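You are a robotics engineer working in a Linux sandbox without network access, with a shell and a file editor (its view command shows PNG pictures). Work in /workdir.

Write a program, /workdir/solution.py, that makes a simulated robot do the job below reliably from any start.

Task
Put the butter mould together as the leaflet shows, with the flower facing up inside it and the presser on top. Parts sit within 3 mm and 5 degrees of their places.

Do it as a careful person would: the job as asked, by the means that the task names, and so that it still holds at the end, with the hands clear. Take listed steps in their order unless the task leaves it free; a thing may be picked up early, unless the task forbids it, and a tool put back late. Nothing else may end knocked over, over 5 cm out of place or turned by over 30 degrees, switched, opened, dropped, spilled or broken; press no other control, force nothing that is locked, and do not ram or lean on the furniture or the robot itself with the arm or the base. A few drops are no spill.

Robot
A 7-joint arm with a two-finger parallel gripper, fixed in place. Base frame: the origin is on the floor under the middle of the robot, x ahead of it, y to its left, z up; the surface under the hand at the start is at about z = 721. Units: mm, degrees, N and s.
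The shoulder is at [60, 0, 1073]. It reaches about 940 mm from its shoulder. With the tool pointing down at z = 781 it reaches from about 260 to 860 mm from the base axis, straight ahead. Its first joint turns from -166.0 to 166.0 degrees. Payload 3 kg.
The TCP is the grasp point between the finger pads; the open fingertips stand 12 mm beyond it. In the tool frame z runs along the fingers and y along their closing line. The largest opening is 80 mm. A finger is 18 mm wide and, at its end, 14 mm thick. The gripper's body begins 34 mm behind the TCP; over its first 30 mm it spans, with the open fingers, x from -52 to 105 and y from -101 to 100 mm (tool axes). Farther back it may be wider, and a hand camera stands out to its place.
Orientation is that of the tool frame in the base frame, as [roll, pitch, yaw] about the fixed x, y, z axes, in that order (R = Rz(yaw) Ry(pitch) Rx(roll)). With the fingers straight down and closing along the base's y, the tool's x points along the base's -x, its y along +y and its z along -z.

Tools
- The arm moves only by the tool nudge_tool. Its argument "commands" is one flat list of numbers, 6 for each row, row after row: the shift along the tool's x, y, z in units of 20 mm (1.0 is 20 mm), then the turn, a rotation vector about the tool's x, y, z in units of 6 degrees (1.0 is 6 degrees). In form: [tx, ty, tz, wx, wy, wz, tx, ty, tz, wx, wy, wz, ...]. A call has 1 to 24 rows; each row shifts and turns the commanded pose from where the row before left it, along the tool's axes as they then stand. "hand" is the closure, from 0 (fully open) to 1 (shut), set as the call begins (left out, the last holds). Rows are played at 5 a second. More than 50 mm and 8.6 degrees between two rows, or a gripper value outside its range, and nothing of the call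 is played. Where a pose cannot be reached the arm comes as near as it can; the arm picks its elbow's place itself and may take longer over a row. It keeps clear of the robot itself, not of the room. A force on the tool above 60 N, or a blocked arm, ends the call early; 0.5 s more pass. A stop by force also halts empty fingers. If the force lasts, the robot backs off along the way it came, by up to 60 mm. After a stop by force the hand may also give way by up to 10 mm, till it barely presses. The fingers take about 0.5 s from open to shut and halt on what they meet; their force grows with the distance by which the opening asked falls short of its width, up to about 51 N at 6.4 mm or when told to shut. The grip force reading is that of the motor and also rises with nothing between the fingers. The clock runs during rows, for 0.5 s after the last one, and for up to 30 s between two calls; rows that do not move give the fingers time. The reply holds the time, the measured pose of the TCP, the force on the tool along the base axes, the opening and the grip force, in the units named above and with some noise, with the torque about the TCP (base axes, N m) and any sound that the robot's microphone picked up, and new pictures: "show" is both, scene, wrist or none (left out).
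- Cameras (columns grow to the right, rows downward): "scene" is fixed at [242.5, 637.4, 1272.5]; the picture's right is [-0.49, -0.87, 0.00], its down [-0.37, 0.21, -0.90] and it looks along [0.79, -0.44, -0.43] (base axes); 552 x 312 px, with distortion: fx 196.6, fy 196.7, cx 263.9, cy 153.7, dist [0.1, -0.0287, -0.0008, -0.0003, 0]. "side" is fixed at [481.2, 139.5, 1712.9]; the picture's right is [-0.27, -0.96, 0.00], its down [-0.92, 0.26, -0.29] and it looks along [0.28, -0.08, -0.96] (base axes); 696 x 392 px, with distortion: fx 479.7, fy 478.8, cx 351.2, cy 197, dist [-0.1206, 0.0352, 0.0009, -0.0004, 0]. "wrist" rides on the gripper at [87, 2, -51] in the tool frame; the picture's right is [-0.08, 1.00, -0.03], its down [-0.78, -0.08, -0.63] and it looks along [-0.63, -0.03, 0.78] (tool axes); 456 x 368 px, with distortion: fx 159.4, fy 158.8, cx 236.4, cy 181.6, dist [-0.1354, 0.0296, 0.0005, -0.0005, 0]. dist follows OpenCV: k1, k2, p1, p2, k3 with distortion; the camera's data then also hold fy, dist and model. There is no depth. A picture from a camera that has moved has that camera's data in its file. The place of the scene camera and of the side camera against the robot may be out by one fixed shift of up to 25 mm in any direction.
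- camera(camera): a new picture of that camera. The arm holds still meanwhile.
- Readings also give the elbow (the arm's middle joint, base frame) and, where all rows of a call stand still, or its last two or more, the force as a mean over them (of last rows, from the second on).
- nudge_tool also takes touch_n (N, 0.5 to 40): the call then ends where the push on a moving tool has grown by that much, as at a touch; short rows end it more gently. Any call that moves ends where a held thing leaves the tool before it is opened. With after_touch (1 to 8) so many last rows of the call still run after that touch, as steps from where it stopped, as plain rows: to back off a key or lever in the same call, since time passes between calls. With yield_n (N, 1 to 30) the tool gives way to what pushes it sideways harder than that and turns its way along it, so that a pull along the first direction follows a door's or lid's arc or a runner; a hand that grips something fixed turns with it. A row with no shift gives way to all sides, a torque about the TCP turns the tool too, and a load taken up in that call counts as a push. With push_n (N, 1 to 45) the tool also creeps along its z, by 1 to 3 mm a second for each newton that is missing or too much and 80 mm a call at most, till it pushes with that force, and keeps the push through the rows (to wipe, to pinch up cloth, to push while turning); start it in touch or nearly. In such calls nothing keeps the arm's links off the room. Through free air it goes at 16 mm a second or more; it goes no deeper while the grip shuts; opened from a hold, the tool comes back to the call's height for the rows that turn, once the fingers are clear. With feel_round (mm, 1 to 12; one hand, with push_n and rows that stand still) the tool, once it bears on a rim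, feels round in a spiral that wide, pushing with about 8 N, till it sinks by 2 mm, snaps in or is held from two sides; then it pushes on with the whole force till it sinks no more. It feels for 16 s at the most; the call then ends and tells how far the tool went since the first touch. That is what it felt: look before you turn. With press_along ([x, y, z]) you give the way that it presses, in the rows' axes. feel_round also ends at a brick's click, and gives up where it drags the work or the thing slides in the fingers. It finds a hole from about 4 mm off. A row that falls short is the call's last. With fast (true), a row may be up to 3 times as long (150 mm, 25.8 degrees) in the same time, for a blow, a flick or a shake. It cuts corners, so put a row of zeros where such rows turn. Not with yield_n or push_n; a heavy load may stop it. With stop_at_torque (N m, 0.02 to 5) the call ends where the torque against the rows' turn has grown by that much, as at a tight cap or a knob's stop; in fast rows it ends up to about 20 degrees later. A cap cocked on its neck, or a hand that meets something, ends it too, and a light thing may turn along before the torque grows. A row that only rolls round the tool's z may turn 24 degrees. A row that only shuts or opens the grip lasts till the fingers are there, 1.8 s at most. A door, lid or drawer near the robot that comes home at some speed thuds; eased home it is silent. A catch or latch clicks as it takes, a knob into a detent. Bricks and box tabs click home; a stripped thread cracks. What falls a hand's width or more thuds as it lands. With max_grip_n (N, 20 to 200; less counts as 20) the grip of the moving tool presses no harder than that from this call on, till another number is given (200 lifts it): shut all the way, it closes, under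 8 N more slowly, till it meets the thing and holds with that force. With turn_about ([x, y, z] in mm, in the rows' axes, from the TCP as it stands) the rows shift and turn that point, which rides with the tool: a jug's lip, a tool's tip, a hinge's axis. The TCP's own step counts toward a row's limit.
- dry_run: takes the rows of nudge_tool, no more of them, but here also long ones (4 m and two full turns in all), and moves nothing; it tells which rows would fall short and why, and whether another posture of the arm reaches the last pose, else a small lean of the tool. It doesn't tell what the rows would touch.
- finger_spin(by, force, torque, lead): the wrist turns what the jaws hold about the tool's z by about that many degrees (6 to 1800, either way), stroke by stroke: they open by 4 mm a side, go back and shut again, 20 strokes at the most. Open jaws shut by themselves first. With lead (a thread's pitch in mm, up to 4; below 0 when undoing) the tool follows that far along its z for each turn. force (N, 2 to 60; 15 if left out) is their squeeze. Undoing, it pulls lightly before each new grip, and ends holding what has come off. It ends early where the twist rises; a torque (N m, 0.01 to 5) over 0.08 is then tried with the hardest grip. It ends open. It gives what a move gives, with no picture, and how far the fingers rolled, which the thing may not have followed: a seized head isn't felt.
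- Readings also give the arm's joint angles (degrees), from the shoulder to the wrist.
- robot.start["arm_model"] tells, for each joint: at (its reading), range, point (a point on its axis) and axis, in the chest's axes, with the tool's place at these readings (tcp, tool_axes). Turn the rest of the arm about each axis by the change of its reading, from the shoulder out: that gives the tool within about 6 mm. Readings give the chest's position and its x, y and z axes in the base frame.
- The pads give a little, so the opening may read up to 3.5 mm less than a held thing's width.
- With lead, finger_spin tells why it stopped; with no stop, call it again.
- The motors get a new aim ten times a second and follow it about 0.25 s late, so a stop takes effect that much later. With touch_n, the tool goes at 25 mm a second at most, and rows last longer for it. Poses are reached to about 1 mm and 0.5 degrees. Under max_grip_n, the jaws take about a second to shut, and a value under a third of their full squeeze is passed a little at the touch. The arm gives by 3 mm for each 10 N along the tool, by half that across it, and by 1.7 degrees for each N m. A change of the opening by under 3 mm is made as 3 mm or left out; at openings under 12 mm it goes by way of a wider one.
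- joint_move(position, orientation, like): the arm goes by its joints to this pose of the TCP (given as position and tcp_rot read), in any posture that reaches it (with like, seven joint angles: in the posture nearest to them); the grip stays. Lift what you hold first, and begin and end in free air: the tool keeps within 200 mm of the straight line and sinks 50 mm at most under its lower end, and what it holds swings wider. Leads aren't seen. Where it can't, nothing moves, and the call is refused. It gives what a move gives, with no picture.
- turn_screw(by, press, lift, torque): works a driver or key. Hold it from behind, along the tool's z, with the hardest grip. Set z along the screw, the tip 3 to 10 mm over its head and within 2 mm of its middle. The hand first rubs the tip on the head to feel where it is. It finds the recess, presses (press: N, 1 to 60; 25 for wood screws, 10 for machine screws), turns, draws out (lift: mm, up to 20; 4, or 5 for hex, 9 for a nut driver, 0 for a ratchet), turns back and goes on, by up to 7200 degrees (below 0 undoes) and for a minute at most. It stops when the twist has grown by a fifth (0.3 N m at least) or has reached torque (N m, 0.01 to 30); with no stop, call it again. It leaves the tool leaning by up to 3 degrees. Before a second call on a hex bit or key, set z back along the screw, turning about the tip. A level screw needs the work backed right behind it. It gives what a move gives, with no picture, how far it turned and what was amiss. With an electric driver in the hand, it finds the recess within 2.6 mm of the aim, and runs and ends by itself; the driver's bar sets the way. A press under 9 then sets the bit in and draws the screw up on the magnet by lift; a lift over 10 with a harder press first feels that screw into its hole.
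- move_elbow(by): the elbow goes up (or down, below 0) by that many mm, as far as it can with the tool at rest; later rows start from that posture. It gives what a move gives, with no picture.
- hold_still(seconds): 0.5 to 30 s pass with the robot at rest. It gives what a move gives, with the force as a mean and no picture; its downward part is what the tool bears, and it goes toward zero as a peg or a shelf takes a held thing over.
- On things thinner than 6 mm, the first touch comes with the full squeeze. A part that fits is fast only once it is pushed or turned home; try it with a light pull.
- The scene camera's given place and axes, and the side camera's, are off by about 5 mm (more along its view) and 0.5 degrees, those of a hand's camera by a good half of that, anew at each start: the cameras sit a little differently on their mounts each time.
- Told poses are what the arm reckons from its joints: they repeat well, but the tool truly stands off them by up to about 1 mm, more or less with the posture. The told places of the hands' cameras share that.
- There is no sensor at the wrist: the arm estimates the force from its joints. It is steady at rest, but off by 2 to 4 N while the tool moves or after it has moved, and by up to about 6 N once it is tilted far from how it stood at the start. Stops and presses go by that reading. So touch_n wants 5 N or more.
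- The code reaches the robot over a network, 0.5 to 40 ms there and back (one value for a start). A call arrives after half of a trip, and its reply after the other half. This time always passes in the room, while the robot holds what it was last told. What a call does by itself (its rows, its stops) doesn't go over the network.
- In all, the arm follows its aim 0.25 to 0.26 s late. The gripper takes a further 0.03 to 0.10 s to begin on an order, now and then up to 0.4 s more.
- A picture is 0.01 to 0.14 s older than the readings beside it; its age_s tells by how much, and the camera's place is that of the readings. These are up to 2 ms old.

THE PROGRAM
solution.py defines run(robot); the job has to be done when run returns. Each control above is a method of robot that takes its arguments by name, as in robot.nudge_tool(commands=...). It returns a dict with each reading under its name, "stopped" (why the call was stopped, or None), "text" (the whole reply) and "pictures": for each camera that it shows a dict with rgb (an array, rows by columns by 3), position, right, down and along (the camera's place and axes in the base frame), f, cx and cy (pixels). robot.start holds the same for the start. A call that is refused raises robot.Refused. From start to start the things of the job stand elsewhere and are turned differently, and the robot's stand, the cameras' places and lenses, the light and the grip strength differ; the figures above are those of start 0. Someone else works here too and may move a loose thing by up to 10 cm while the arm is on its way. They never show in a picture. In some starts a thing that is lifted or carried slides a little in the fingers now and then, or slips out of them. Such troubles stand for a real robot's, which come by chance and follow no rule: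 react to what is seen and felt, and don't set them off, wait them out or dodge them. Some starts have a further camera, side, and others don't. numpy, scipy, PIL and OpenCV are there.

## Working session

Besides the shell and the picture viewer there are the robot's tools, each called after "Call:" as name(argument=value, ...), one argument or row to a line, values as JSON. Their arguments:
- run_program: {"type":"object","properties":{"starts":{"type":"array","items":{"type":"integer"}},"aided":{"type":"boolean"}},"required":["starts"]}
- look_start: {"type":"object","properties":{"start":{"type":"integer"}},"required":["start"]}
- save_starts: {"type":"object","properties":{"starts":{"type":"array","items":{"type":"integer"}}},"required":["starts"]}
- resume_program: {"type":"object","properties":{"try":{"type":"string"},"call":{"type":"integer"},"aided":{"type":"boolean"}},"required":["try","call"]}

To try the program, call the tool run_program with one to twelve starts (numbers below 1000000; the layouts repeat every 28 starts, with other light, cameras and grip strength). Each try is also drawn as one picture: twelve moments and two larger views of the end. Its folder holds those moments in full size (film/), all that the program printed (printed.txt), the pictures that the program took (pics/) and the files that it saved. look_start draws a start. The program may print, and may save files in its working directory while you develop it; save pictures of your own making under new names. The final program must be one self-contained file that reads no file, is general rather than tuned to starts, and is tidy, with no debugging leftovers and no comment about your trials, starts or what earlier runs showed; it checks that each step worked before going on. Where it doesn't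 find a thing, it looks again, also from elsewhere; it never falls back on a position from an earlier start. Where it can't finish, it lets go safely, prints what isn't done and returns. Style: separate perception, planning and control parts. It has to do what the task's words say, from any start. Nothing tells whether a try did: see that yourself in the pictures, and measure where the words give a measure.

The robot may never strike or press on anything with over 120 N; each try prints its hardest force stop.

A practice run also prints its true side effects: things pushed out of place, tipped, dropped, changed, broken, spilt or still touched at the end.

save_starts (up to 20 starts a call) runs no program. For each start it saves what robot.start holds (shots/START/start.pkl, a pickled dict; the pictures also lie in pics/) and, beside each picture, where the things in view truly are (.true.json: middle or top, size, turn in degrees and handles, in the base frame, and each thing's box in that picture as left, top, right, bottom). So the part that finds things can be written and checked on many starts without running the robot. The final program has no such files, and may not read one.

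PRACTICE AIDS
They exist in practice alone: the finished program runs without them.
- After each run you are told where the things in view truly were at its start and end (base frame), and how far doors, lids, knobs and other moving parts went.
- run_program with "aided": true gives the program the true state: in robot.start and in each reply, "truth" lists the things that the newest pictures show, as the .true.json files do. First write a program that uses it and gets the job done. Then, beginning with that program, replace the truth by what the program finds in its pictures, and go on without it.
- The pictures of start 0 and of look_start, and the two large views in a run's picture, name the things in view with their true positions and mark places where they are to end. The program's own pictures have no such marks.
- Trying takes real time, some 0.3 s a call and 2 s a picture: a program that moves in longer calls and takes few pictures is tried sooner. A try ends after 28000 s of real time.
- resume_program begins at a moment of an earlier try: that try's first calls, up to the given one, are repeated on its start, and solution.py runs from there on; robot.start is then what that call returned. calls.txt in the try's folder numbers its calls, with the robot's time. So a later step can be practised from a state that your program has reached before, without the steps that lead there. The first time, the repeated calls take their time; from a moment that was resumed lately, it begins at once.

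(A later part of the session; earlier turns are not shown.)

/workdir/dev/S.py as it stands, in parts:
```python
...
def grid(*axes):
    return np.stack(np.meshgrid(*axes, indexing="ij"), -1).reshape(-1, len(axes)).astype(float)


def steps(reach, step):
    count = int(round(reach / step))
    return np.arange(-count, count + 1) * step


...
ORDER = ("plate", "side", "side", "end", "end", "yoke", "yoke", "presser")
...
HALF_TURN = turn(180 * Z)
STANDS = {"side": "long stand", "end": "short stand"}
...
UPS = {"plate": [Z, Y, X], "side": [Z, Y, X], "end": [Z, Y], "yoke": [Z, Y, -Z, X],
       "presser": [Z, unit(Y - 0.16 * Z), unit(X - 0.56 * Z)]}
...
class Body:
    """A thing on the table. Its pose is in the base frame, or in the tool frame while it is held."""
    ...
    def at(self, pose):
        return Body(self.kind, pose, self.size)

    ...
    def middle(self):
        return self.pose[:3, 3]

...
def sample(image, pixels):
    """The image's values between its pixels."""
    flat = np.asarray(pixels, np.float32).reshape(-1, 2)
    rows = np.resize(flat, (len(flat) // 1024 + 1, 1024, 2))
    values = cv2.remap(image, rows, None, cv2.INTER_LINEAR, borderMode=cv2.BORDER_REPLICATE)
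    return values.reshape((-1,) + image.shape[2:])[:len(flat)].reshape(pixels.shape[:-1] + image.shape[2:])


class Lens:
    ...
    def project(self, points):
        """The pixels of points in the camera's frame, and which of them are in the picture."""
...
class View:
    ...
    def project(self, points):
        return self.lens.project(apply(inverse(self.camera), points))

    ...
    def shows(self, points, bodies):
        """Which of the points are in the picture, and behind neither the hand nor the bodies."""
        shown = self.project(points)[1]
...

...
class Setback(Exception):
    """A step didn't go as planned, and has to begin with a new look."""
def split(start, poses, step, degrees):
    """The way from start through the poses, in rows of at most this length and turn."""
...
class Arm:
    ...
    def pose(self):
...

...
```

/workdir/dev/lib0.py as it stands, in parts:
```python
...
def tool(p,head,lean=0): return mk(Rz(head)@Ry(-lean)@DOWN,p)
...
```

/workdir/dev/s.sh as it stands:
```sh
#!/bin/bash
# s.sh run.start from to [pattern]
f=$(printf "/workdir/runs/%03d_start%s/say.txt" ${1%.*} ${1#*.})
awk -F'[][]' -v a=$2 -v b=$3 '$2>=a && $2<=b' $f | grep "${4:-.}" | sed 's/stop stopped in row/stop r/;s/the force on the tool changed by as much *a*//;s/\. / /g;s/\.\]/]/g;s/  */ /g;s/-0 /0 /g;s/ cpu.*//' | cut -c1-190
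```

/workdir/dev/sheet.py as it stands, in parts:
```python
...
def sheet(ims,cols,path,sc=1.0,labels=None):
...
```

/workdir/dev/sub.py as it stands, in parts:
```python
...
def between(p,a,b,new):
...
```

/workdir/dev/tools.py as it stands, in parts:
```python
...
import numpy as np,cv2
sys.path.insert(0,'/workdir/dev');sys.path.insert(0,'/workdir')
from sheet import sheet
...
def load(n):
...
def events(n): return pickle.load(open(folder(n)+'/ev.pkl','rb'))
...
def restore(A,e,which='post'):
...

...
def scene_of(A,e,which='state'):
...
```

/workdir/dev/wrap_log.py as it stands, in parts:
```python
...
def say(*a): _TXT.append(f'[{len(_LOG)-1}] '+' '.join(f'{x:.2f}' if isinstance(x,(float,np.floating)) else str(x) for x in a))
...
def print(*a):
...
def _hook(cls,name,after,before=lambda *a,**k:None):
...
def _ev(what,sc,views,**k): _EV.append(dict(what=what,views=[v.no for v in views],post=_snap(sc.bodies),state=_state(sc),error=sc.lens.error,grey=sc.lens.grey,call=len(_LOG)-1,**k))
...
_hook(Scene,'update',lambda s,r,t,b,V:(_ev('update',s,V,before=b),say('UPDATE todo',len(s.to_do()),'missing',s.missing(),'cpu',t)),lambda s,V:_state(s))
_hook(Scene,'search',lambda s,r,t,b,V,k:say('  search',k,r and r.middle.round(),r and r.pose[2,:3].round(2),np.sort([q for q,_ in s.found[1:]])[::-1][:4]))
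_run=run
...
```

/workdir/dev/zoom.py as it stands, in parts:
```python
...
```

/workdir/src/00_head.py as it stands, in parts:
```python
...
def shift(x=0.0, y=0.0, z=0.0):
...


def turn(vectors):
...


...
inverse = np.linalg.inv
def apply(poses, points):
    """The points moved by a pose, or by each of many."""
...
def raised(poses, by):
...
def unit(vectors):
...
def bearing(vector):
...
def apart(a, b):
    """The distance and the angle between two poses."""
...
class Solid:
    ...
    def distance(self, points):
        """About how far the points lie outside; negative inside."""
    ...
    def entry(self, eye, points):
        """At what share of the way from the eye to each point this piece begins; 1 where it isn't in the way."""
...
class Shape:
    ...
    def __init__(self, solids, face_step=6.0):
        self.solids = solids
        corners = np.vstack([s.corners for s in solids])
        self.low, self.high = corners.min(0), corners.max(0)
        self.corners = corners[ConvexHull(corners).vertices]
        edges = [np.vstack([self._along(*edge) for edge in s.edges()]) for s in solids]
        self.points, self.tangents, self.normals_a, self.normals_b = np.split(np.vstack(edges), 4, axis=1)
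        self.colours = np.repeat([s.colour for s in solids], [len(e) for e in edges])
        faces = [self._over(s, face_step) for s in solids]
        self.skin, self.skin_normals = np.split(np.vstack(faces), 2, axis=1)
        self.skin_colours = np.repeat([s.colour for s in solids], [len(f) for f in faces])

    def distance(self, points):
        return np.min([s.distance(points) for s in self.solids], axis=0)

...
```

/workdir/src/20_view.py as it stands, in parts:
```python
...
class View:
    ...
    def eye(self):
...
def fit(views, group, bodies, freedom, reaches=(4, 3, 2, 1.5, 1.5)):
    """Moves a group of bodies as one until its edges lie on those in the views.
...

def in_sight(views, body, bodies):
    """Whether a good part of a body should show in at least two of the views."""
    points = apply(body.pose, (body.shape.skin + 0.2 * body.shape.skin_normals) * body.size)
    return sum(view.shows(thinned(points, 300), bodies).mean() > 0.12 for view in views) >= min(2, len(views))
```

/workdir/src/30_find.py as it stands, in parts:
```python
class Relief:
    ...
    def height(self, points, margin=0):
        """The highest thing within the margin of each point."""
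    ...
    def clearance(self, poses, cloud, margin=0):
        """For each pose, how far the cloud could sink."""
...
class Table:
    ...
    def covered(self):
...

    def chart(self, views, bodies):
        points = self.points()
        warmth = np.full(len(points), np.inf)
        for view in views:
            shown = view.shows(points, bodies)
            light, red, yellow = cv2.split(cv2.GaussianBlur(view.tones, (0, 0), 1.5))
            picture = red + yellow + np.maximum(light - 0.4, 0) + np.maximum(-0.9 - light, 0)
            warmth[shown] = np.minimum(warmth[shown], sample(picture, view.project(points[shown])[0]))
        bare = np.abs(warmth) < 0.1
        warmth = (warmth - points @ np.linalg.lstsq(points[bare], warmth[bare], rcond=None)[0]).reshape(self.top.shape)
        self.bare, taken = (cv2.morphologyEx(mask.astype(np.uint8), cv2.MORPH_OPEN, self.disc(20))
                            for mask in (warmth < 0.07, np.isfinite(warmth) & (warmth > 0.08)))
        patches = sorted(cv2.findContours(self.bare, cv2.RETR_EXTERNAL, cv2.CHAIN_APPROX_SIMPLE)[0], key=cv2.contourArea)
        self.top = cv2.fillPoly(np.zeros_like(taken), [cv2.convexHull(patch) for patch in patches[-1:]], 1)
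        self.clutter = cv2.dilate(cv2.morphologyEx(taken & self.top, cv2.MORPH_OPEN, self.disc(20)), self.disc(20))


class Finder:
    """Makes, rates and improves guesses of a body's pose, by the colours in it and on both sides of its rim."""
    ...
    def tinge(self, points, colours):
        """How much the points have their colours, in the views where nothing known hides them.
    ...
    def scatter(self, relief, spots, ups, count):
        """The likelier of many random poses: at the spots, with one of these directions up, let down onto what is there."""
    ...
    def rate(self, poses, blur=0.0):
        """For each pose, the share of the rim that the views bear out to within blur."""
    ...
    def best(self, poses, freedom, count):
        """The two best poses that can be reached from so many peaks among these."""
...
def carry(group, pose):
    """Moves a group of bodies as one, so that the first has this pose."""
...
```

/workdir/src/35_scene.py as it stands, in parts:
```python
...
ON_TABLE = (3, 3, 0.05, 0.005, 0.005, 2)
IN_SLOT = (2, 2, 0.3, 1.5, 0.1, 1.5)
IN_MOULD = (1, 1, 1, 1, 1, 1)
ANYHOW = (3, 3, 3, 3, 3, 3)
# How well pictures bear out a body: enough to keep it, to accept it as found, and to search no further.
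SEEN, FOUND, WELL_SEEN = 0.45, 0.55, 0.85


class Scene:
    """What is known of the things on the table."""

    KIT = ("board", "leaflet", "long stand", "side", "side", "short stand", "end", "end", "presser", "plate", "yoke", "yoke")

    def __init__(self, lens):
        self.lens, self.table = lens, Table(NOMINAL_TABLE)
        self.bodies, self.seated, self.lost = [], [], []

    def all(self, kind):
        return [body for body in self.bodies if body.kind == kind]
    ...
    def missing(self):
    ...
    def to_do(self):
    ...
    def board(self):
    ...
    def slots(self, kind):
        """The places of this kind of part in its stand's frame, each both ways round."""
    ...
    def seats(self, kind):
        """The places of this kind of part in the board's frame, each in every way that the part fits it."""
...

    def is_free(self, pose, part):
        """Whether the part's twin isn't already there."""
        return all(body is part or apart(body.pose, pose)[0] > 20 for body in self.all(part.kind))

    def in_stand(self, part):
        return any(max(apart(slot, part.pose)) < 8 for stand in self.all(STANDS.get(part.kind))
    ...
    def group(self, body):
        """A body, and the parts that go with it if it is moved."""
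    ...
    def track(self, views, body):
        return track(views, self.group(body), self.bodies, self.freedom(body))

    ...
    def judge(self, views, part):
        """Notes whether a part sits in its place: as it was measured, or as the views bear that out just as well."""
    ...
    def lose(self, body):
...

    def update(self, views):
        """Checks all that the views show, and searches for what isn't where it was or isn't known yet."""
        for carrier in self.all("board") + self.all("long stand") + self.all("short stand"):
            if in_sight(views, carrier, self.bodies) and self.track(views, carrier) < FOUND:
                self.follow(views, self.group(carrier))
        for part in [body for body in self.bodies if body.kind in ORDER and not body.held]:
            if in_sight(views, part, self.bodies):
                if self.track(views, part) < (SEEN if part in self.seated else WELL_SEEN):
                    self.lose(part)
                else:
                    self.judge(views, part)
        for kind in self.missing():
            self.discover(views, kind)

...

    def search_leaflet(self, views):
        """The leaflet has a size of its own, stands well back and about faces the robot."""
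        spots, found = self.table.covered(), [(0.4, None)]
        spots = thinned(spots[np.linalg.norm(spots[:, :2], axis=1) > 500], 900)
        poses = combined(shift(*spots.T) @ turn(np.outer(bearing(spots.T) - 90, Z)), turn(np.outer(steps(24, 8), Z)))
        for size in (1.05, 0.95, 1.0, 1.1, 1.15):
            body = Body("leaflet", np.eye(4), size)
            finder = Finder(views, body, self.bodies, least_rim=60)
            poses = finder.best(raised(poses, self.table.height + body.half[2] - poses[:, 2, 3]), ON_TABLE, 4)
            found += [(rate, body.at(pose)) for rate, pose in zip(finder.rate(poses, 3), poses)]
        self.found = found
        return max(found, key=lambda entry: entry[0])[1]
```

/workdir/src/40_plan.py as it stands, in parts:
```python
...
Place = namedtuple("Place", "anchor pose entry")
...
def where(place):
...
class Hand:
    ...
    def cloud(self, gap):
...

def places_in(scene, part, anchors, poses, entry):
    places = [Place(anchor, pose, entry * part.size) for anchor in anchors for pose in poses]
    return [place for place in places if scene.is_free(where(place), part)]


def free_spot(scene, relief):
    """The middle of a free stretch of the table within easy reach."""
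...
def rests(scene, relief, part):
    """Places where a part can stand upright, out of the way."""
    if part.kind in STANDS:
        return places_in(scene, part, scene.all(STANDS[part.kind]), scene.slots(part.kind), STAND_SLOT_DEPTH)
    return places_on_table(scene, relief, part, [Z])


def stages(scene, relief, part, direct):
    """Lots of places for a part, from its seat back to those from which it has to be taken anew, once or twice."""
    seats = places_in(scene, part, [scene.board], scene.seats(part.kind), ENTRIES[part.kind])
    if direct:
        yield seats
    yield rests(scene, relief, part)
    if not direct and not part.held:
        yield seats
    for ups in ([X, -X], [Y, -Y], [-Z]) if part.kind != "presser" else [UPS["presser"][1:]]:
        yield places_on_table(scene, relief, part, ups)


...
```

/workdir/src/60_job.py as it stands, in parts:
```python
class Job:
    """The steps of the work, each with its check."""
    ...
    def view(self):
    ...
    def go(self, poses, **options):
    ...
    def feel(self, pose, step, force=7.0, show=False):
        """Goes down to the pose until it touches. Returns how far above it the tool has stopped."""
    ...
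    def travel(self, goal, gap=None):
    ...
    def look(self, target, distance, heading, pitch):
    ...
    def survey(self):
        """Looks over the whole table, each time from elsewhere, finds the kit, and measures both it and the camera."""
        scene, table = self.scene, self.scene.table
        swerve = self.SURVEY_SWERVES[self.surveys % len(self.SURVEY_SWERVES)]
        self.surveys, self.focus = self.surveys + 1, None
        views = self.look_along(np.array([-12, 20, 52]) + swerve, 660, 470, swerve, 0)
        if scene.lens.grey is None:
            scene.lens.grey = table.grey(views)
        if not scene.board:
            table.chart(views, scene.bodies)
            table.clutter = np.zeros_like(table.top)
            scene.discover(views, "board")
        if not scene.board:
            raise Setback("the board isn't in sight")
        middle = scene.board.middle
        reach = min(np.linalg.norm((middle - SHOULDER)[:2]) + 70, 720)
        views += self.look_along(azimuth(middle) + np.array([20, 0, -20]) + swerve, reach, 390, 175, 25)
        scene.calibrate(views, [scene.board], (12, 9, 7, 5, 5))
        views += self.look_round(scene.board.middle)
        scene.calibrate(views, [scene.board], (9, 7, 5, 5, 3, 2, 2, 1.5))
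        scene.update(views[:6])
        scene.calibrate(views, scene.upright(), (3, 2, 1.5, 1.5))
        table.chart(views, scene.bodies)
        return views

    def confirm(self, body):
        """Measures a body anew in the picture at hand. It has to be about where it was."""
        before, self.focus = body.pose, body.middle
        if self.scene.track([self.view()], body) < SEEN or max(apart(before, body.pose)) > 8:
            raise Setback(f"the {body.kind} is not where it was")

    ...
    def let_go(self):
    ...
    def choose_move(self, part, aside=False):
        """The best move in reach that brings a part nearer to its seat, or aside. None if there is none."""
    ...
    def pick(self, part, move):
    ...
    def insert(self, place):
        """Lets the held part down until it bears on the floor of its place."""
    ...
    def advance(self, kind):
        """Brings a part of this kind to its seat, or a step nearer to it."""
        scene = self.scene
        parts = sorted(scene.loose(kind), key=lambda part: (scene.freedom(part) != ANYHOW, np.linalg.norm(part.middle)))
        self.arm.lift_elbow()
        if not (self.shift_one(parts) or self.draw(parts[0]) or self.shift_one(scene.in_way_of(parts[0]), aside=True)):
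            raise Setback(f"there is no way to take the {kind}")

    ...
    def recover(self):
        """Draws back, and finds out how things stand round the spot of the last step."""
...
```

View /workdir/v/a.png

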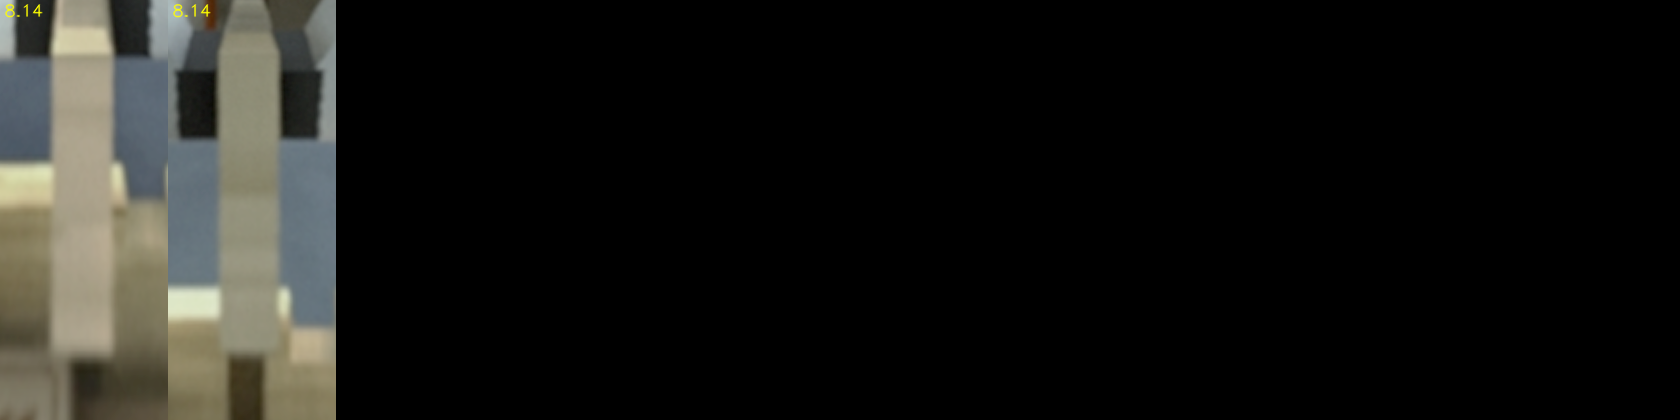

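```bash
cd /workdir && python3 - <<'E'
import sys;sys.path.insert(0,'/workdir/dev');from sub import *
sub('src/00_head.py',('''        self.skin_colours = np.repeat([s.colour for s in solids], [len(f) for f in faces])
''','''        self.skin_colours = np.repeat([s.colour for s in solids], [len(f) for f in faces])
        under_skin = self.skin - 2.5 * self.skin_normals
        self.flesh = under_skin[self.distance(under_skin) < -2]
'''))
sub('src/30_find.py',('''        patches = sorted(cv2.findContours(self.bare, cv2.RETR_EXTERNAL, cv2.CHAIN_APPROX_SIMPLE)[0], key=cv2.contourArea)
        self.top = cv2.fillPoly(np.zeros_like(taken), [cv2.convexHull(patch) for patch in patches[-1:]], 1)
''','''        _, patches, measures, _ = cv2.connectedComponentsWithStats(self.bare)
        areas = np.r_[0, measures[1:, cv2.CC_STAT_AREA]]
        large = (areas >= areas.max() / 4)[patches].astype(np.uint8)
        self.top = cv2.fillPoly(np.zeros_like(taken), [cv2.convexHull(cv2.findNonZero(large))], 1)
'''))
sub('src/35_scene.py',('''# How well pictures bear out a body: enough to keep it, to accept it as found, and to search no further.
SEEN, FOUND, WELL_SEEN = 0.45, 0.55, 0.85
''','''# How well pictures bear out a body: enough to keep it, to accept it for want of better, and to search no further.
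SEEN, FOUND, WELL_SEEN = 0.45, 0.58, 0.85

Find = namedtuple("Find", "quality body")
'''))
between('src/35_scene.py','    def update(self','    def search_leaflet','''    def has_room_for(self, body):
        flesh = apply(body.pose, body.shape.flesh * body.size)
        return all((other.distance(flesh) < 0).mean() < 0.1 for other in self.bodies if not other.held)

    def update(self, views):
        """Checks all that the views show, and searches for what isn't where it was or isn't known yet."""
        for carrier in self.all("board") + self.all("long stand") + self.all("short stand"):
            if in_sight(views, carrier, self.bodies) and self.track(views, carrier) < FOUND:
                self.follow(views, self.group(carrier))
        for part in [body for body in self.bodies if body.kind in ORDER and not body.held]:
            if in_sight(views, part, self.bodies):
                if self.track(views, part) < (SEEN if part in self.seated else WELL_SEEN):
                    self.lose(part)
                else:
                    self.judge(views, part)
        self.discover(views, self.missing())

    def follow(self, views, group):
        """Searches for the board or a stand, which has been moved with all that is in it."""
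        self.bodies, everything = [body for body in self.bodies if body not in group], self.bodies
        finds = self.search(views, group[0].kind)
        self.bodies = everything
        if finds:
            carry(group, min(finds[0].body.pose @ [np.eye(4), HALF_TURN], key=lambda pose: apart(pose, group[0].pose)[1]))
        for body in [] if finds else group:
            self.lose(body)

    def discover(self, views, kinds):
        """Searches for bodies of these kinds. Doubtful parts have to make do with what the clear ones leave."""
        doubtful = []
        for kind in kinds:
            finds = self.search_leaflet(views) if kind == "leaflet" else self.search(views, kind)
            if finds and (kind not in ORDER or finds[0].quality > WELL_SEEN):
                self.accept(views, finds[0].body)
            else:
                doubtful += finds
        for _, body in best_first(doubtful):
            if body.kind in self.missing() and self.has_room_for(body) and in_sight(views, body, self.bodies + [body]):
                self.accept(views, body)

    def accept(self, views, body):
        self.bodies.append(body)
        self.lost = [old for old in self.lost if old.kind in self.missing()]
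        if body.kind in ORDER:
            self.judge(views, body)

    def search(self, views, kind):
        """What may be one more body of this kind, the likeliest first."""
        body = Body(kind, np.eye(4), self.size)
        finder, finds = Finder(views, body, self.bodies), []
        for poses, freedom, favour in self.guesses(finder):
            for body.pose in poses:
                fit(views, [body], self.bodies, freedom)
                quality = finder.quality(body.pose) + favour
                if quality > (FOUND if kind in ORDER else SEEN) and self.has_room_for(body):
                    finds.append(Find(quality, body.at(body.pose)))
            if any(find.quality > WELL_SEEN for find in finds):
                break
        return best_first(finds)

    def guesses(self, finder):
        """Poses in which a missing body may be, in lots from the likeliest on, each with its freedom and favour."""
        body, relief = finder.body, self.relief()
        lost = [old for old in self.lost if old.kind == body.kind and body.kind in ORDER]
        for old in lost:
            yield [old.pose], self.freedom(old), 0.05
        for stand in self.all(STANDS.get(body.kind)):
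            yield stand.pose @ self.slots(body.kind)[::2], IN_SLOT, 0.05
        if lost and self.board:
            yield self.board.pose @ self.seats(body.kind), IN_MOULD, 0
        spots, ups, poses = self.table.spots(), UPS.get(body.kind, [Z]), []
        bare = spots[relief.height(spots, 3) < self.table.height + 1]
        core = min(body.shape.solids, key=lambda solid: solid.distance(np.zeros((1, 3)))[0])
        for up in ups:
            likely = bare[finder.tinge(bare - (body.shape.corners @ up).min() * body.size * Z, core.colour) > 0.45]
            if len(likely):
                count = int(np.clip(len(likely) * 1000 / finder.blur ** 2, 1000, 30000))
                poses += list(finder.best(finder.scatter(relief, likely, [up], count), ON_TABLE, 3))
        yield poses, ON_TABLE, 0
        for old in lost:
            near = old.middle + finder.random.normal(size=(5000, 3)) * 45
            for ways in (ups, unit(finder.random.normal(size=(2000, 3)))):
                yield finder.best(finder.scatter(relief, near, ways, 100000), ANYHOW, 12), ANYHOW, -0.05

''')
sub('src/35_scene.py',("spots, found = self.table.covered(), [(0.4, None)]","spots, finds = self.table.covered(), []"),
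('''            found += [(rate, body.at(pose)) for rate, pose in zip(finder.rate(poses, 3), poses)]
        self.found = found
        return max(found, key=lambda entry: entry[0])[1]
''','''            finds += [Find(rate, body.at(pose)) for rate, pose in zip(finder.rate(poses, 3), poses) if rate > 0.4]
        return best_first(finds)
'''),
('''

class Scene:''','''

def best_first(finds):
    return sorted(finds, key=lambda find: -find.quality)


class Scene:'''),
('''    def is_free(self, pose, part):
        """Whether the part's twin isn't already there."""
        return all(body is part or apart(body.pose, pose)[0] > 20 for body in self.all(part.kind))

''',''),
('''        return track(views, self.group(body), self.bodies, self.freedom(body))''','''        freedom = self.freedom(body)
        return track(views, self.group(body), self.bodies, BARELY if freedom == ANYHOW and len(views) == 1 else freedom)'''),
("ANYHOW = (3","BARELY = (0.3, 0.3, 0.3, 0.3, 0.3, 0.3)\nANYHOW = (3"))
sub('src/40_plan.py',('''def places_in(scene, part, anchors, poses, entry):
    places = [Place(anchor, pose, entry * part.size) for anchor in anchors for pose in poses]
    return [place for place in places if scene.is_free(where(place), part)]''','''def places_in(relief, part, anchors, poses, entry):
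    """Those of the poses on the anchors that are open from above."""
    places = [Place(anchor, pose, entry * part.size) for anchor in anchors for pose in poses]
    return [place for place in places if relief.clearance(where(place)[None], part.shape.flesh * part.size)[0] > 0]'''),
("places_in(scene, part, scene.all","places_in(relief, part, scene.all"),("places_in(scene, part, [scene.board]","places_in(relief, part, [scene.board]"))
sub('src/60_job.py',('scene.discover(views, "board")','scene.discover(views, ["board"])'),
('''        if not scene.board:
            table.chart(views, scene.bodies)
            table.clutter = np.zeros_like(table.top)
''','''        if not scene.board:
            table.chart(views, scene.bodies)
'''),
('''        scene.update(views[:6])
''','''        table.chart(views, scene.bodies)
        scene.update(views[:6])
'''),
('''        table.chart(views, scene.bodies)
        return views''','''        table.chart(views, scene.bodies, with_clutter=True)
        return views'''),
('''        before, self.focus = body.pose, body.middle
        if self.scene.track([self.view()], body) < SEEN or max(apart(before, body.pose)) > 8:
            raise Setback(f"the {body.kind} is not where it was")''','''        before, self.focus, views = body.pose, body.middle, [self.view()]
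        if in_sight(views, body, self.scene.bodies, 0.04):
            if self.scene.track(views, body) < SEEN or max(apart(before, body.pose)) > 8:
                raise Setback(f"the {body.kind} is not where it was")'''),
("in the picture at hand. It has","in the picture at hand, unless it is hidden. It has"),
("key=lambda part: (scene.freedom(part) != ANYHOW, np.linalg.norm(part.middle)))","key=lambda part: (round(part.pose[2, 2], 2), np.linalg.norm(part.middle)))"))
sub('src/20_view.py',("def in_sight(views, body, bodies):","def in_sight(views, body, bodies, share=0.12):"),("Whether a good part of a body should","Whether this share of a body's surface should"),(".mean() > 0.12 for",".mean() > share for"))
sub('src/30_find.py',('''    def chart(self, views, bodies):
''','''    def chart(self, views, bodies, with_clutter=False):
        """Finds the top by its colour. Clutter is whatever covers it, other than the bodies."""
'''),("cv2.morphologyEx(taken & self.top, cv2","cv2.morphologyEx(taken * self.top * with_clutter, cv2"))
sub('dev/wrap_log.py',("""say('  search',k,r and r.middle.round(),r and r.pose[2,:3].round(2),np.sort([q for q,_ in s.found[1:]])[::-1][:4]))""",
"""say('  search',k,r and r[0][1].middle.round(),r and r[0][1].pose[2,:3].round(2),np.array([q for q,_ in r[:4]])))
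_hook(Scene,'accept',lambda s,r,t,_,V,b:say('  accept',b.kind,b.middle.round(),b.pose[2,:3].round(2),b in s.seated))"""))
E
cat > dev/wrap_exp.py <<'E'

def _close(job,part,tag):
    for h,p in ((170,0),(125,20),(80,-10),(35,20),(-10,0),(-55,20),(-90,-10)):
        try:
            v=job.look(part.middle,130,h,p);_ev('close',job.scene,[v],group=[job.scene.bodies.index(part)]);say('CLOSE',tag)
        except Setback as s: print(s)
def _run(robot):
    job=Job(robot);job.survey();sc=job.scene
    for kind,a in (('end',25),('side',25),('side',-25),('end',-25)):
        part=[b for b in sc.all(kind) if sc.in_stand(b)][0];m=job.choose_move(part);job.move=m;job.pick(part,m)
        rel=sc.relief();P=shift(*free_spot(sc,rel))@turn(bearing((job.arm.aim@part.pose)[:3,0])*Z)@turn(a*X);G=P@inverse(part.pose);G=raised(G,-rel.clearance(G[None],job.cloud())[0])
        job.travel(raised(G,10));job.feel(G,2.5);say('LAY',kind,(G@part.pose)[:3].round(2).tolist());sc.lose(job.let_go());job.go([],gap=80);job.go([raised(job.arm.aim,80)],step=20);job.recover()
        part=min(sc.all(kind),key=lambda b:np.linalg.norm(b.middle-job.focus));_close(job,part,kind)
    part=sc.all('plate')[0];part.pose=part.pose@turn(180*X)
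    for _ in range(4):
        try:
            if 'plate' in sc.to_do(): job.advance('plate')
        except Setback as s: print(s);job.recover()
    _close(job,sc.all('plate')[0],'plate')
E
./build.sh log exp
```

```text
1828 solution.py
```

Call:
run_program(
  starts=[21,25],
  aided=true,
)

```text
start 21: the program ran to its end; ended at 199 s after 66 calls; force stops 0; side effects: bm side0 is still touched; picture: runs/012_start21/film.png
truly, at the start (base frame, mm): mould board middle [599.0, 11.0, 738.0], turned -101.0 degrees; mould side middle [683.0, 206.0, 765.0], turned 158.0 degrees; mould end middle [746.0, -58.0, 760.0], turned 55.0 degrees; mould yoke middle [528.0, -271.0, 747.0], turned -138.0 degrees; mould side middle [705.0, 260.0, 765.0], turned -22.0 degrees; mould end middle [713.0, -105.0, 760.0], turned 55.0 degrees; mould yoke middle [670.0, -230.0, 747.0], turned 134.0 degrees; flower plate middle [854.0, 51.0, 735.0], turned 56.0 degrees; butter presser middle [855.0, -69.0, 766.0], turned -8.0 degrees
truly, at the end (base frame, mm): mould board middle [599.0, 11.0, 738.0], turned -101.0 degrees; mould side middle [412.0, 157.0, 814.0], turned 178.0 degrees; mould end middle [746.0, -58.0, 760.0], turned 55.0 degrees; mould yoke middle [528.0, -271.0, 747.0], turned -138.0 degrees; mould side middle [362.0, -390.0, 733.0], turned -21.0 degrees; mould end middle [415.0, 334.0, 732.0], turned 55.0 degrees; mould yoke middle [670.0, -230.0, 747.0], turned 134.0 degrees; flower plate middle [854.0, 51.0, 735.0], turned 56.0 degrees; butter presser middle [855.0, -69.0, 766.0], turned -8.0 degrees; long drying stand middle [694.0, 233.0, 736.0], turned -22.0 degrees; short drying stand middle [729.0, -81.0, 736.0],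 turned -125.0 degrees
[66] Traceback (most recent call last):
  File "solution.py", line 1801, in run
    try: _run(_Robot(robot))
         ~~~~^^^^^^^^^^^^^^^
  File "solution.py", line 1821, in _run
    job.travel(raised(G,10));job.feel(G,2.5);say('LAY',kind,(G@part.pose)[:3].round(2).tolist());sc.lose(job.let_go());job.go([],gap=80);job.go([raised(job.arm.aim,80)],step=20);job.recover()
    ~~~~~~~~~~^^^^^^^^^^^^^^
  File "solution.py", line 1505, in travel
    self.go(route(self.scene.relief(), self.cloud(gap), self.arm.aim, goal), gap=gap, show=True)
    ~~~~~~~^^^^^^^^^^^^^^^^^^^^^^^^^^^^^^^^^^^^^^^^^^^^^^^^^^^^^^^^^^^^^^^^^^^^^^^^^^^^^^^^^^^^^
  File "solution.py", line 1496, in go
    raise Setback(f"the arm didn't get there ({self.arm.reply['stopped'] or 'out of reach'})")
<run_path>.Setback: the arm didn't get there (out of reach)

calls 67 cpu 34

start 25: the program ran to its end; ended at 456 s after 159 calls; force stops 0; side effects: bm print is still touched; picture: runs/012_start25/film.png
truly, at the start (base frame, mm): mould board middle [653.0, 150.0, 736.0], turned -70.0 degrees; mould side middle [700.0, 347.0, 763.0], turned 166.0 degrees; mould end middle [741.0, -6.0, 758.0], turned 105.0 degrees; mould yoke middle [562.0, -75.0, 746.0], turned -67.0 degrees; mould side middle [714.0, 404.0, 763.0], turned -14.0 degrees; mould end middle [756.0, -62.0, 758.0], turned 105.0 degrees; mould yoke middle [786.0, 163.0, 746.0], turned -19.0 degrees; flower plate middle [717.0, 501.0, 733.0], turned -158.0 degrees; butter presser middle [445.0, 100.0, 765.0], turned 86.0 degrees; stoneware butter crock middle [680.0, -348.0, 776.0], turned -141.0 degrees; short drying stand middle [749.0, -34.0, 734.0], turned -75.0 degrees
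truly, at the end (base frame, mm): mould board middle [653.0, 150.0, 736.0], turned -70.0 degrees; mould side middle [438.0, -273.0, 731.0], turned 165.0 degrees; mould end middle [457.0, 353.0, 730.0], turned 178.0 degrees; mould yoke middle [562.0, -75.0, 746.0], turned -67.0 degrees; mould side middle [262.0, 586.0, 731.0], turned -14.0 degrees; mould end middle [288.0, 381.0, 730.0], turned -75.0 degrees; mould yoke middle [786.0, 163.0, 746.0], turned -19.0 degrees; flower plate middle [220.0, 17.0, 785.0], turned -64.0 degrees; butter presser middle [445.0, 100.0, 765.0], turned 86.0 degrees
[125] the plate has slid too far in the fingers
[146] the plate has slid too far in the fingers
calls 160 cpu 62
```

```bash
cd /workdir; dev/s.sh 12.21 0 66 "LAY\|accept\|CLOSE\|PRINT" | grep -v "^\[11\]" | tr '\n' ' ' | cut -c1-1200; echo; dev/s.sh 12.25 12 160 "LAY\|accept\|PRINT\|MOVE plate\|let go plate"; cd dev; cat > rf.py <<'E'
from tools import *
# rectified upper faces in the close views
ims=[];lab=[];kind=sys.argv[1]
for n in sys.argv[2:]:
    A,E=load(n),events(n)
    for e in E:
        if e['what']!='close': continue
        V,B=restore(A,e);b=B[e['group'][0]];v=V[0]
        if b.kind!=kind: continue
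        k=3.6 if kind=='end' else 2.5;h=b.shape.high+7
        g=np.stack(np.meshgrid(np.arange(-h[0],h[0],1/k),-np.arange(-h[2],h[2],1/k)),-1)
        P=np.dstack([g[...,0],np.full(g.shape[:2],np.sign(b.pose[2,1])*b.shape.high[1]),g[...,1]])*b.size
        ims.append(cv2.remap(A[e['views'][0]]['pictures']['wrist']['rgb'],v.project(apply(b.pose,P))[0].astype(np.float32),None,cv2.INTER_CUBIC));lab.append(f"{n}:{e['views'][0]}")
sheet(ims,7 if kind=='end' else 3,'/workdir/v/a.png',1,lab)
E
python3 rf.py end 12.21 12.25
```

```text
[4] accept board [601 10 732] [0 0 1] False [19] LAY end [[-0.81, -0.53, 0.25, 405.0], [0.58, -0.74, 0.34, 320.0], [0.0, 0.42, 0.91, 754.26]] [26] accept end [415 335 733] [0 1 0] False [27] CLOSE end [28] CLOSE end [29] CLOSE end [30] CLOSE end [31] CLOSE end [32] CLOSE end [33] CLOSE end [42] LAY side [[0.93, 0.34, -0.16, 365.0], [-0.38, 0.84, -0.39, -385.0], [0.0, 0.42, 0.91, 759.01]] [49] accept side [ 363 -390 734] [0 1 0] False [50] CLOSE side [51] CLOSE side [52] CLOSE side [53] CLOSE side [54] CLOSE side [55] CLOSE side [56] CLOSE side [66] PRINT Traceback (most recent call last): 

[19] LAY end [[0.97, -0.24, 0.11, 370.0], [0.26, 0.87, -0.41, 365.0], [0.0, 0.42, 0.91, 751.83]]
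[26] accept end [374 350 730] [ 0 1 -0] False
[42] LAY side [[-0.97, -0.22, 0.1, 435.0], [0.24, -0.88, 0.41, -285.0], [-0.0, 0.42, 0.91, 756.66]]
[49] accept side [ 438 -273 731] [0 1 0] False
[66] LAY side [[0.97, 0.23, 0.11, 255.0], [-0.25, 0.88, 0.41, 565.0], [0.0, -0.42, 0.91, 756.66]]
[73] accept end [457 353 730] [ 0 1 -0] False
[73] accept side [262 586 731] [0 -1 0.02] False
[90] LAY end [[-0.97, 0.23, 0.11, 285.0], [-0.25, -0.88, -0.41, 390.0], [-0.0, -0.42, 0.91, 751.83]]
[97] accept end [288 381 730] [0 1 0] False
[97] accept side [262 586 731] [0 -1 0.02] False
[105] MOVE plate [718 502 733] up [ 0 0 -1] grip [28 0 -9] [0 1 0] lean 15 75 open 67 [682 7 34 22] [514 75 80 23] to None [ 1 0 0]
[115] let go plate [ 457.7 -510.2 18.2 -69.4 -69.4 -69.1] [-36 58 -49 116 101 112 22]
[118] MOVE plate [ 333 -454 773] up [ 1 0 -0] grip [ 6 0 12] [-0.03 -1 -0.06] lean 65 25 open 67 [556 57 79 -24] [ 486 49 35 -146] to None [0 0 1]
[125] PRINT the plate has slid too far in the fingers
[132] MOVE plate [-3 1 26] up [-0.6 0.1 -0.8] grip [18 -1 19] [-0.03 -1 -0.07] lean 25 53 open 67 [488 30 53 48] [529 54 68 -27] to None [ 1 0 0]
[137] let go plate [ 458.1 -510.6 18.5 -69.3 -68.9 -69.3] [-11 51 -32 109 -35 64 -36]
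[140] MOVE plate [ 330 -456 773] up [ 1 0 0] grip [ 6 0 12] [-0.03 -1 -0.06] lean 65 25 open 67 [554 57 79 -24] [ 486 49 35 -146] to None [0 0 1]
[146] PRINT the plate has slid too far in the fingers
```

View /workdir/v/a.png

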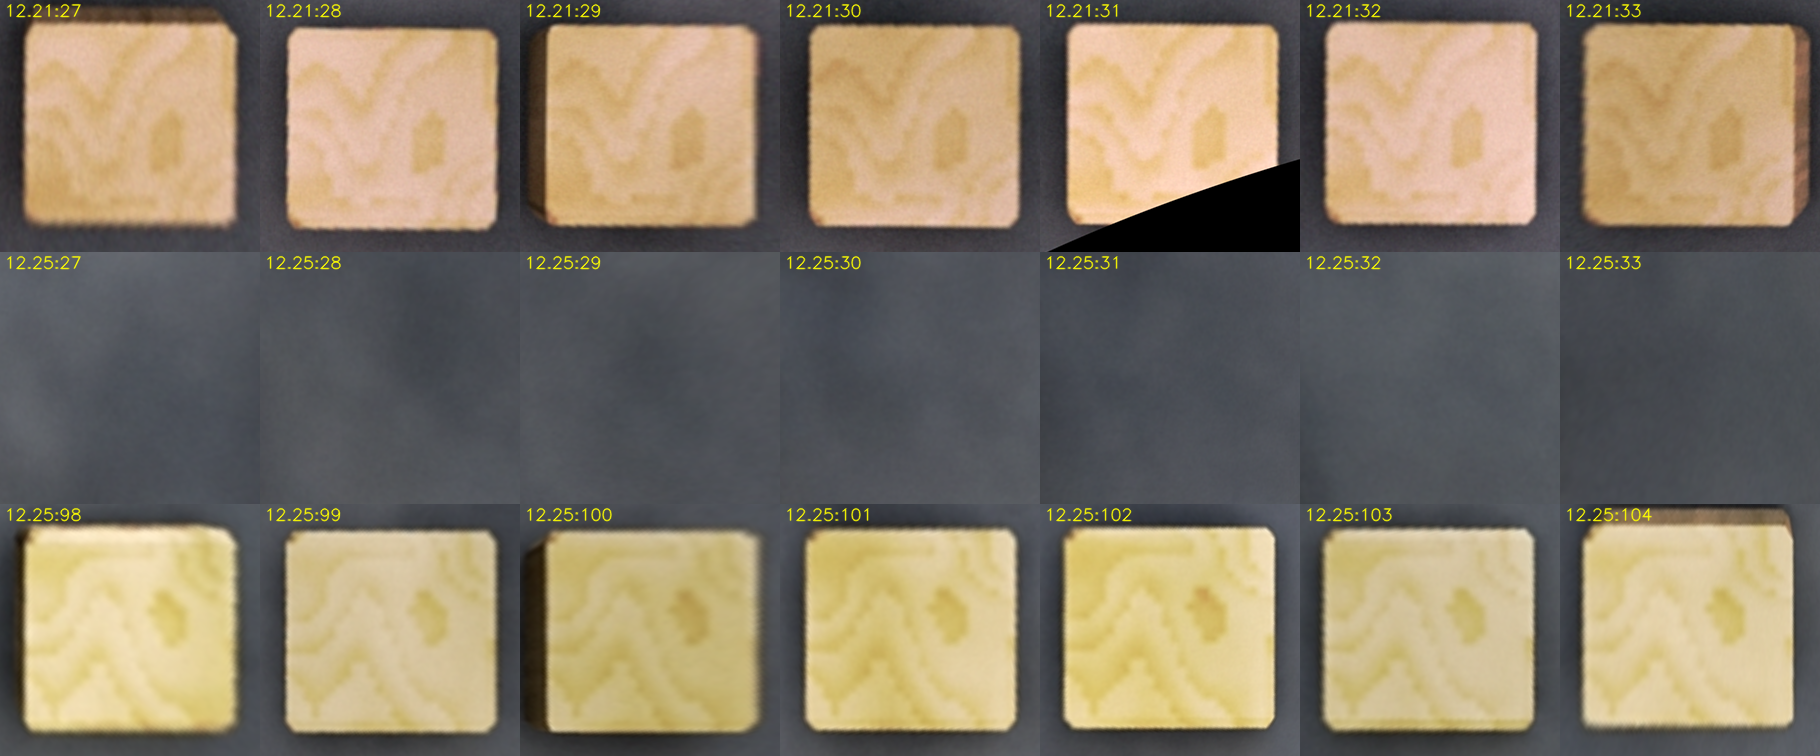

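```bash
cd /workdir/dev; python3 zoom.py end 12.21:27 29 33 12.25:98; cp ../v/a.png ../v/b.png; python3 - <<'E'
import cv2,numpy as np
b=cv2.imread('/workdir/v/b.png');cv2.imwrite('/workdir/v/b.png',(255*(b/255)**.6).astype(np.uint8))
E
python3 rf.py side 12.21 12.25; python3 - <<'E'
import cv2,numpy as np
a=cv2.imread('/workdir/v/a.png');b=cv2.imread('/workdir/v/b.png');a=a[:a.shape[0]*6//7];a=np.hstack(np.split(a,2));a=cv2.resize(a,(b.shape[1],a.shape[0]*b.shape[1]//a.shape[1]),interpolation=cv2.INTER_AREA);cv2.imwrite('/workdir/v/a.png',np.vstack([b,a]))
E
```

```text
(no output)
```

View /workdir/v/a.png

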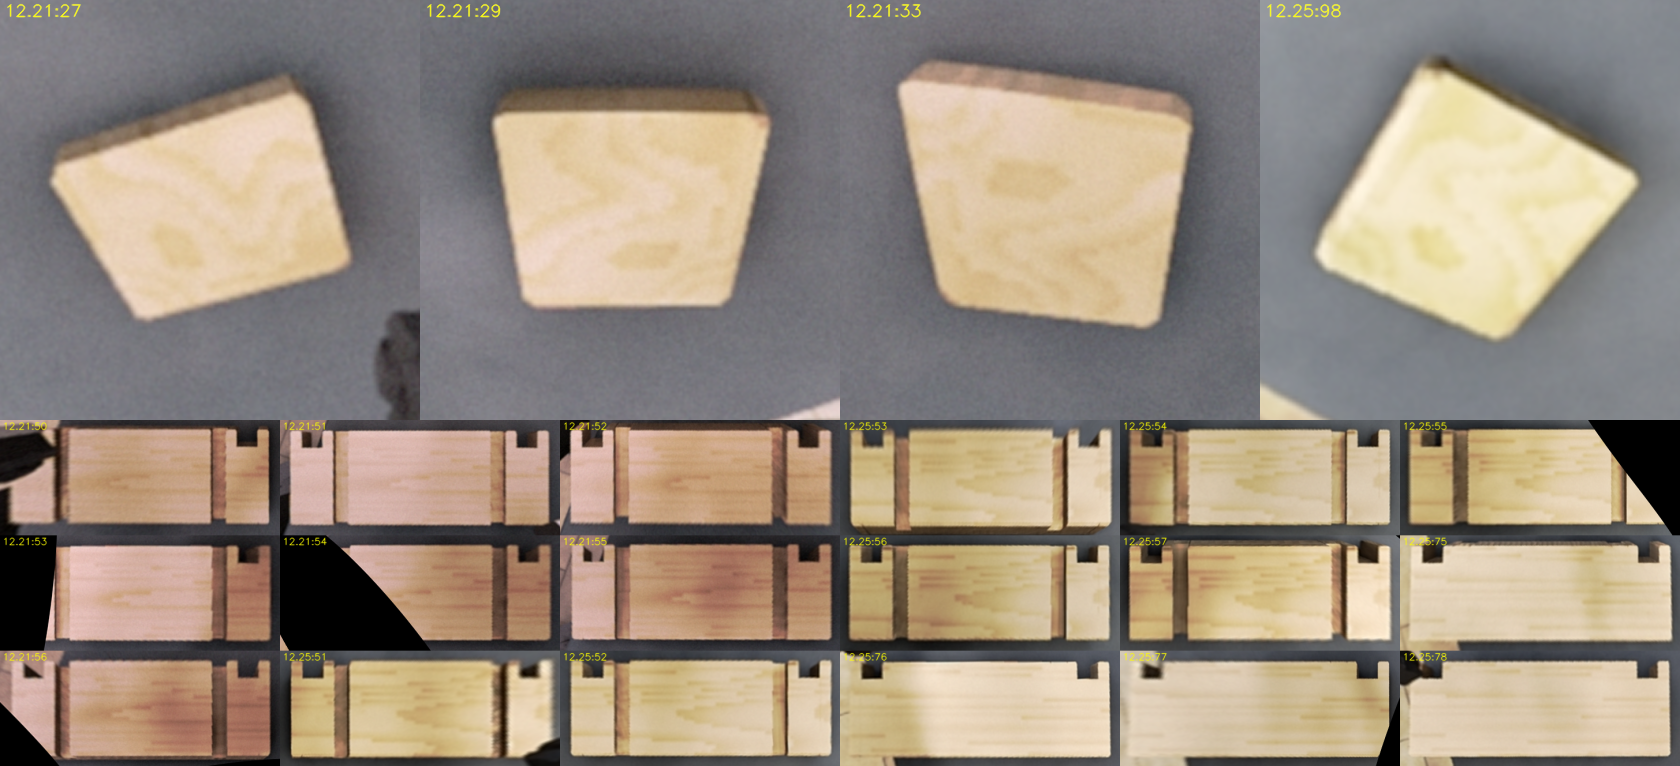

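```bash
cd /workdir/dev; cat > fp.py <<'E'
from tools import *
def marking(views,body,bodies):
    flat=grid(steps(24,1.5),steps(22.5,1.5));out=[]
    for side in (1,-1):
        P=apply(body.pose,np.insert(flat,1,5.2*side,axis=1)*body.size);tot=np.zeros(len(P));W=np.zeros(len(P))
        for v in views:
            way=v.eye-body.middle;c=side*unit(way)@body.pose[:3,1]
            if c<0.25: continue
            sh=v.shows(P,bodies).reshape(33,31).astype(np.uint8);sh=cv2.erode(sh,np.ones((7,7))).ravel()>0
            if sh.sum()<100: continue
            t=sample(v.tones,v.project(P)[0]);t=t[:,2]+.5*t[:,1]-.3*t[:,0]
            M=np.c_[np.ones(len(P)),flat,flat**2,flat[:,0]*flat[:,1]];t=t-M@np.linalg.lstsq(M[sh],t[sh],rcond=None)[0]
            w=sh*c/(way@way)*1e5;tot+=w*np.clip(t/t[sh].std(),-2.5,2.5);W+=w
        out.append(tot/(W+.3))
    return np.array(out)
ims=[];lab=[]
for n in sys.argv[1:]:
    A,E=load(n),events(n);e=[e for e in E if e['what']=='survey'][0];sc,V=scene_of(A,e)
    refs=[marking(V,b,sc.bodies) for b in sc.all('end')];maps=list(refs)
    for e in E:
        if e['what']!='update' or len(e['views'])!=4: continue
        s2,V2=scene_of(A,e)
        for b in s2.all('end'):
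            if abs(b.pose[2,2])>.9 or np.linalg.norm((V2[0].tool[:3,3]-b.middle)[:2])>170: continue
            R=[]
            for a in (0,90,180,270):
                r=[]
                for T in (np.eye(4),HALF_TURN):
                    m=marking(V2,b.at(b.pose@turn(a*Y)@T),[o for o in s2.bodies if o is not b]);r+=[(m*x).sum()/np.sqrt((m*m*(x!=0)).sum()*(x*x*(m!=0)).sum()+1e-9) for x in refs]
                R.append(np.round(r,2))
            print(n,e['call'],b.middle.round(),b.pose[:3,2].round(1),*R)
            if len(maps)<4: maps.append(marking(V2,b,s2.bodies))
            if len(maps)==4 and n=='11.24': break
        if len(maps)==4 and n=='11.24': break
    while len(maps)<4: maps.append(maps[0]*0)
    for m in maps:
        for f in m: ims.append(cv2.resize(np.dstack([np.clip(128-50*f.reshape(33,31).T[::-1],0,255)]*3).astype(np.uint8),None,fx=5,fy=5));lab.append(n)
sheet(ims,8,'/workdir/v/a.png',1,lab)
E
python3 fp.py 12.21 12.25 11.24
```

```text
12.21 26 [415. 335. 733.] [0.6 0.8 0. ] [ 0.57  0.04 -0.24 -0.16] [-0.07  0.17  0.19  0.01] [ 0.13 -0.25 -0.    0.05] [-0.19  0.    0.27 -0.04]
12.25 26 [374. 350. 730.] [-0.3  1.  -0. ] [-0.19  0.    0.    0.17] [ 0.06  0.    0.   -0.22] [ 0.85  0.    0.   -0.02] [-0.01  0.    0.   -0.04]
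12.25 97 [457. 354. 730.] [ 0.3 -1.  -0. ] [ 0.85  0.    0.   -0.01] [-0.05  0.    0.   -0.03] [-0.19  0.    0.    0.18] [ 0.09  0.    0.   -0.22]
12.25 97 [288. 381. 730.] [-0.3  1.   0. ] [-0.03  0.    0.    0.28] [-0.15  0.    0.   -0.14] [-0.07  0.    0.    0.79] [-0.21  0.    0.   -0.07]
11.24 106 [768. -48. 748.] [-1.  -0.1 -0.2] [-0.24  0.    0.    0.1 ] [ 0.04  0.    0.   -0.21] [ 0.6   0.    0.   -0.12] [-0.12  0.    0.    0.1 ]
11.24 116 [768. -49. 749.] [-0.9 -0.1 -0.3] [-0.18  0.    0.    0.18] [ 0.07  0.    0.   -0.19] [ 0.85  0.    0.   -0.05] [-0.07  0.    0.    0.04]
```

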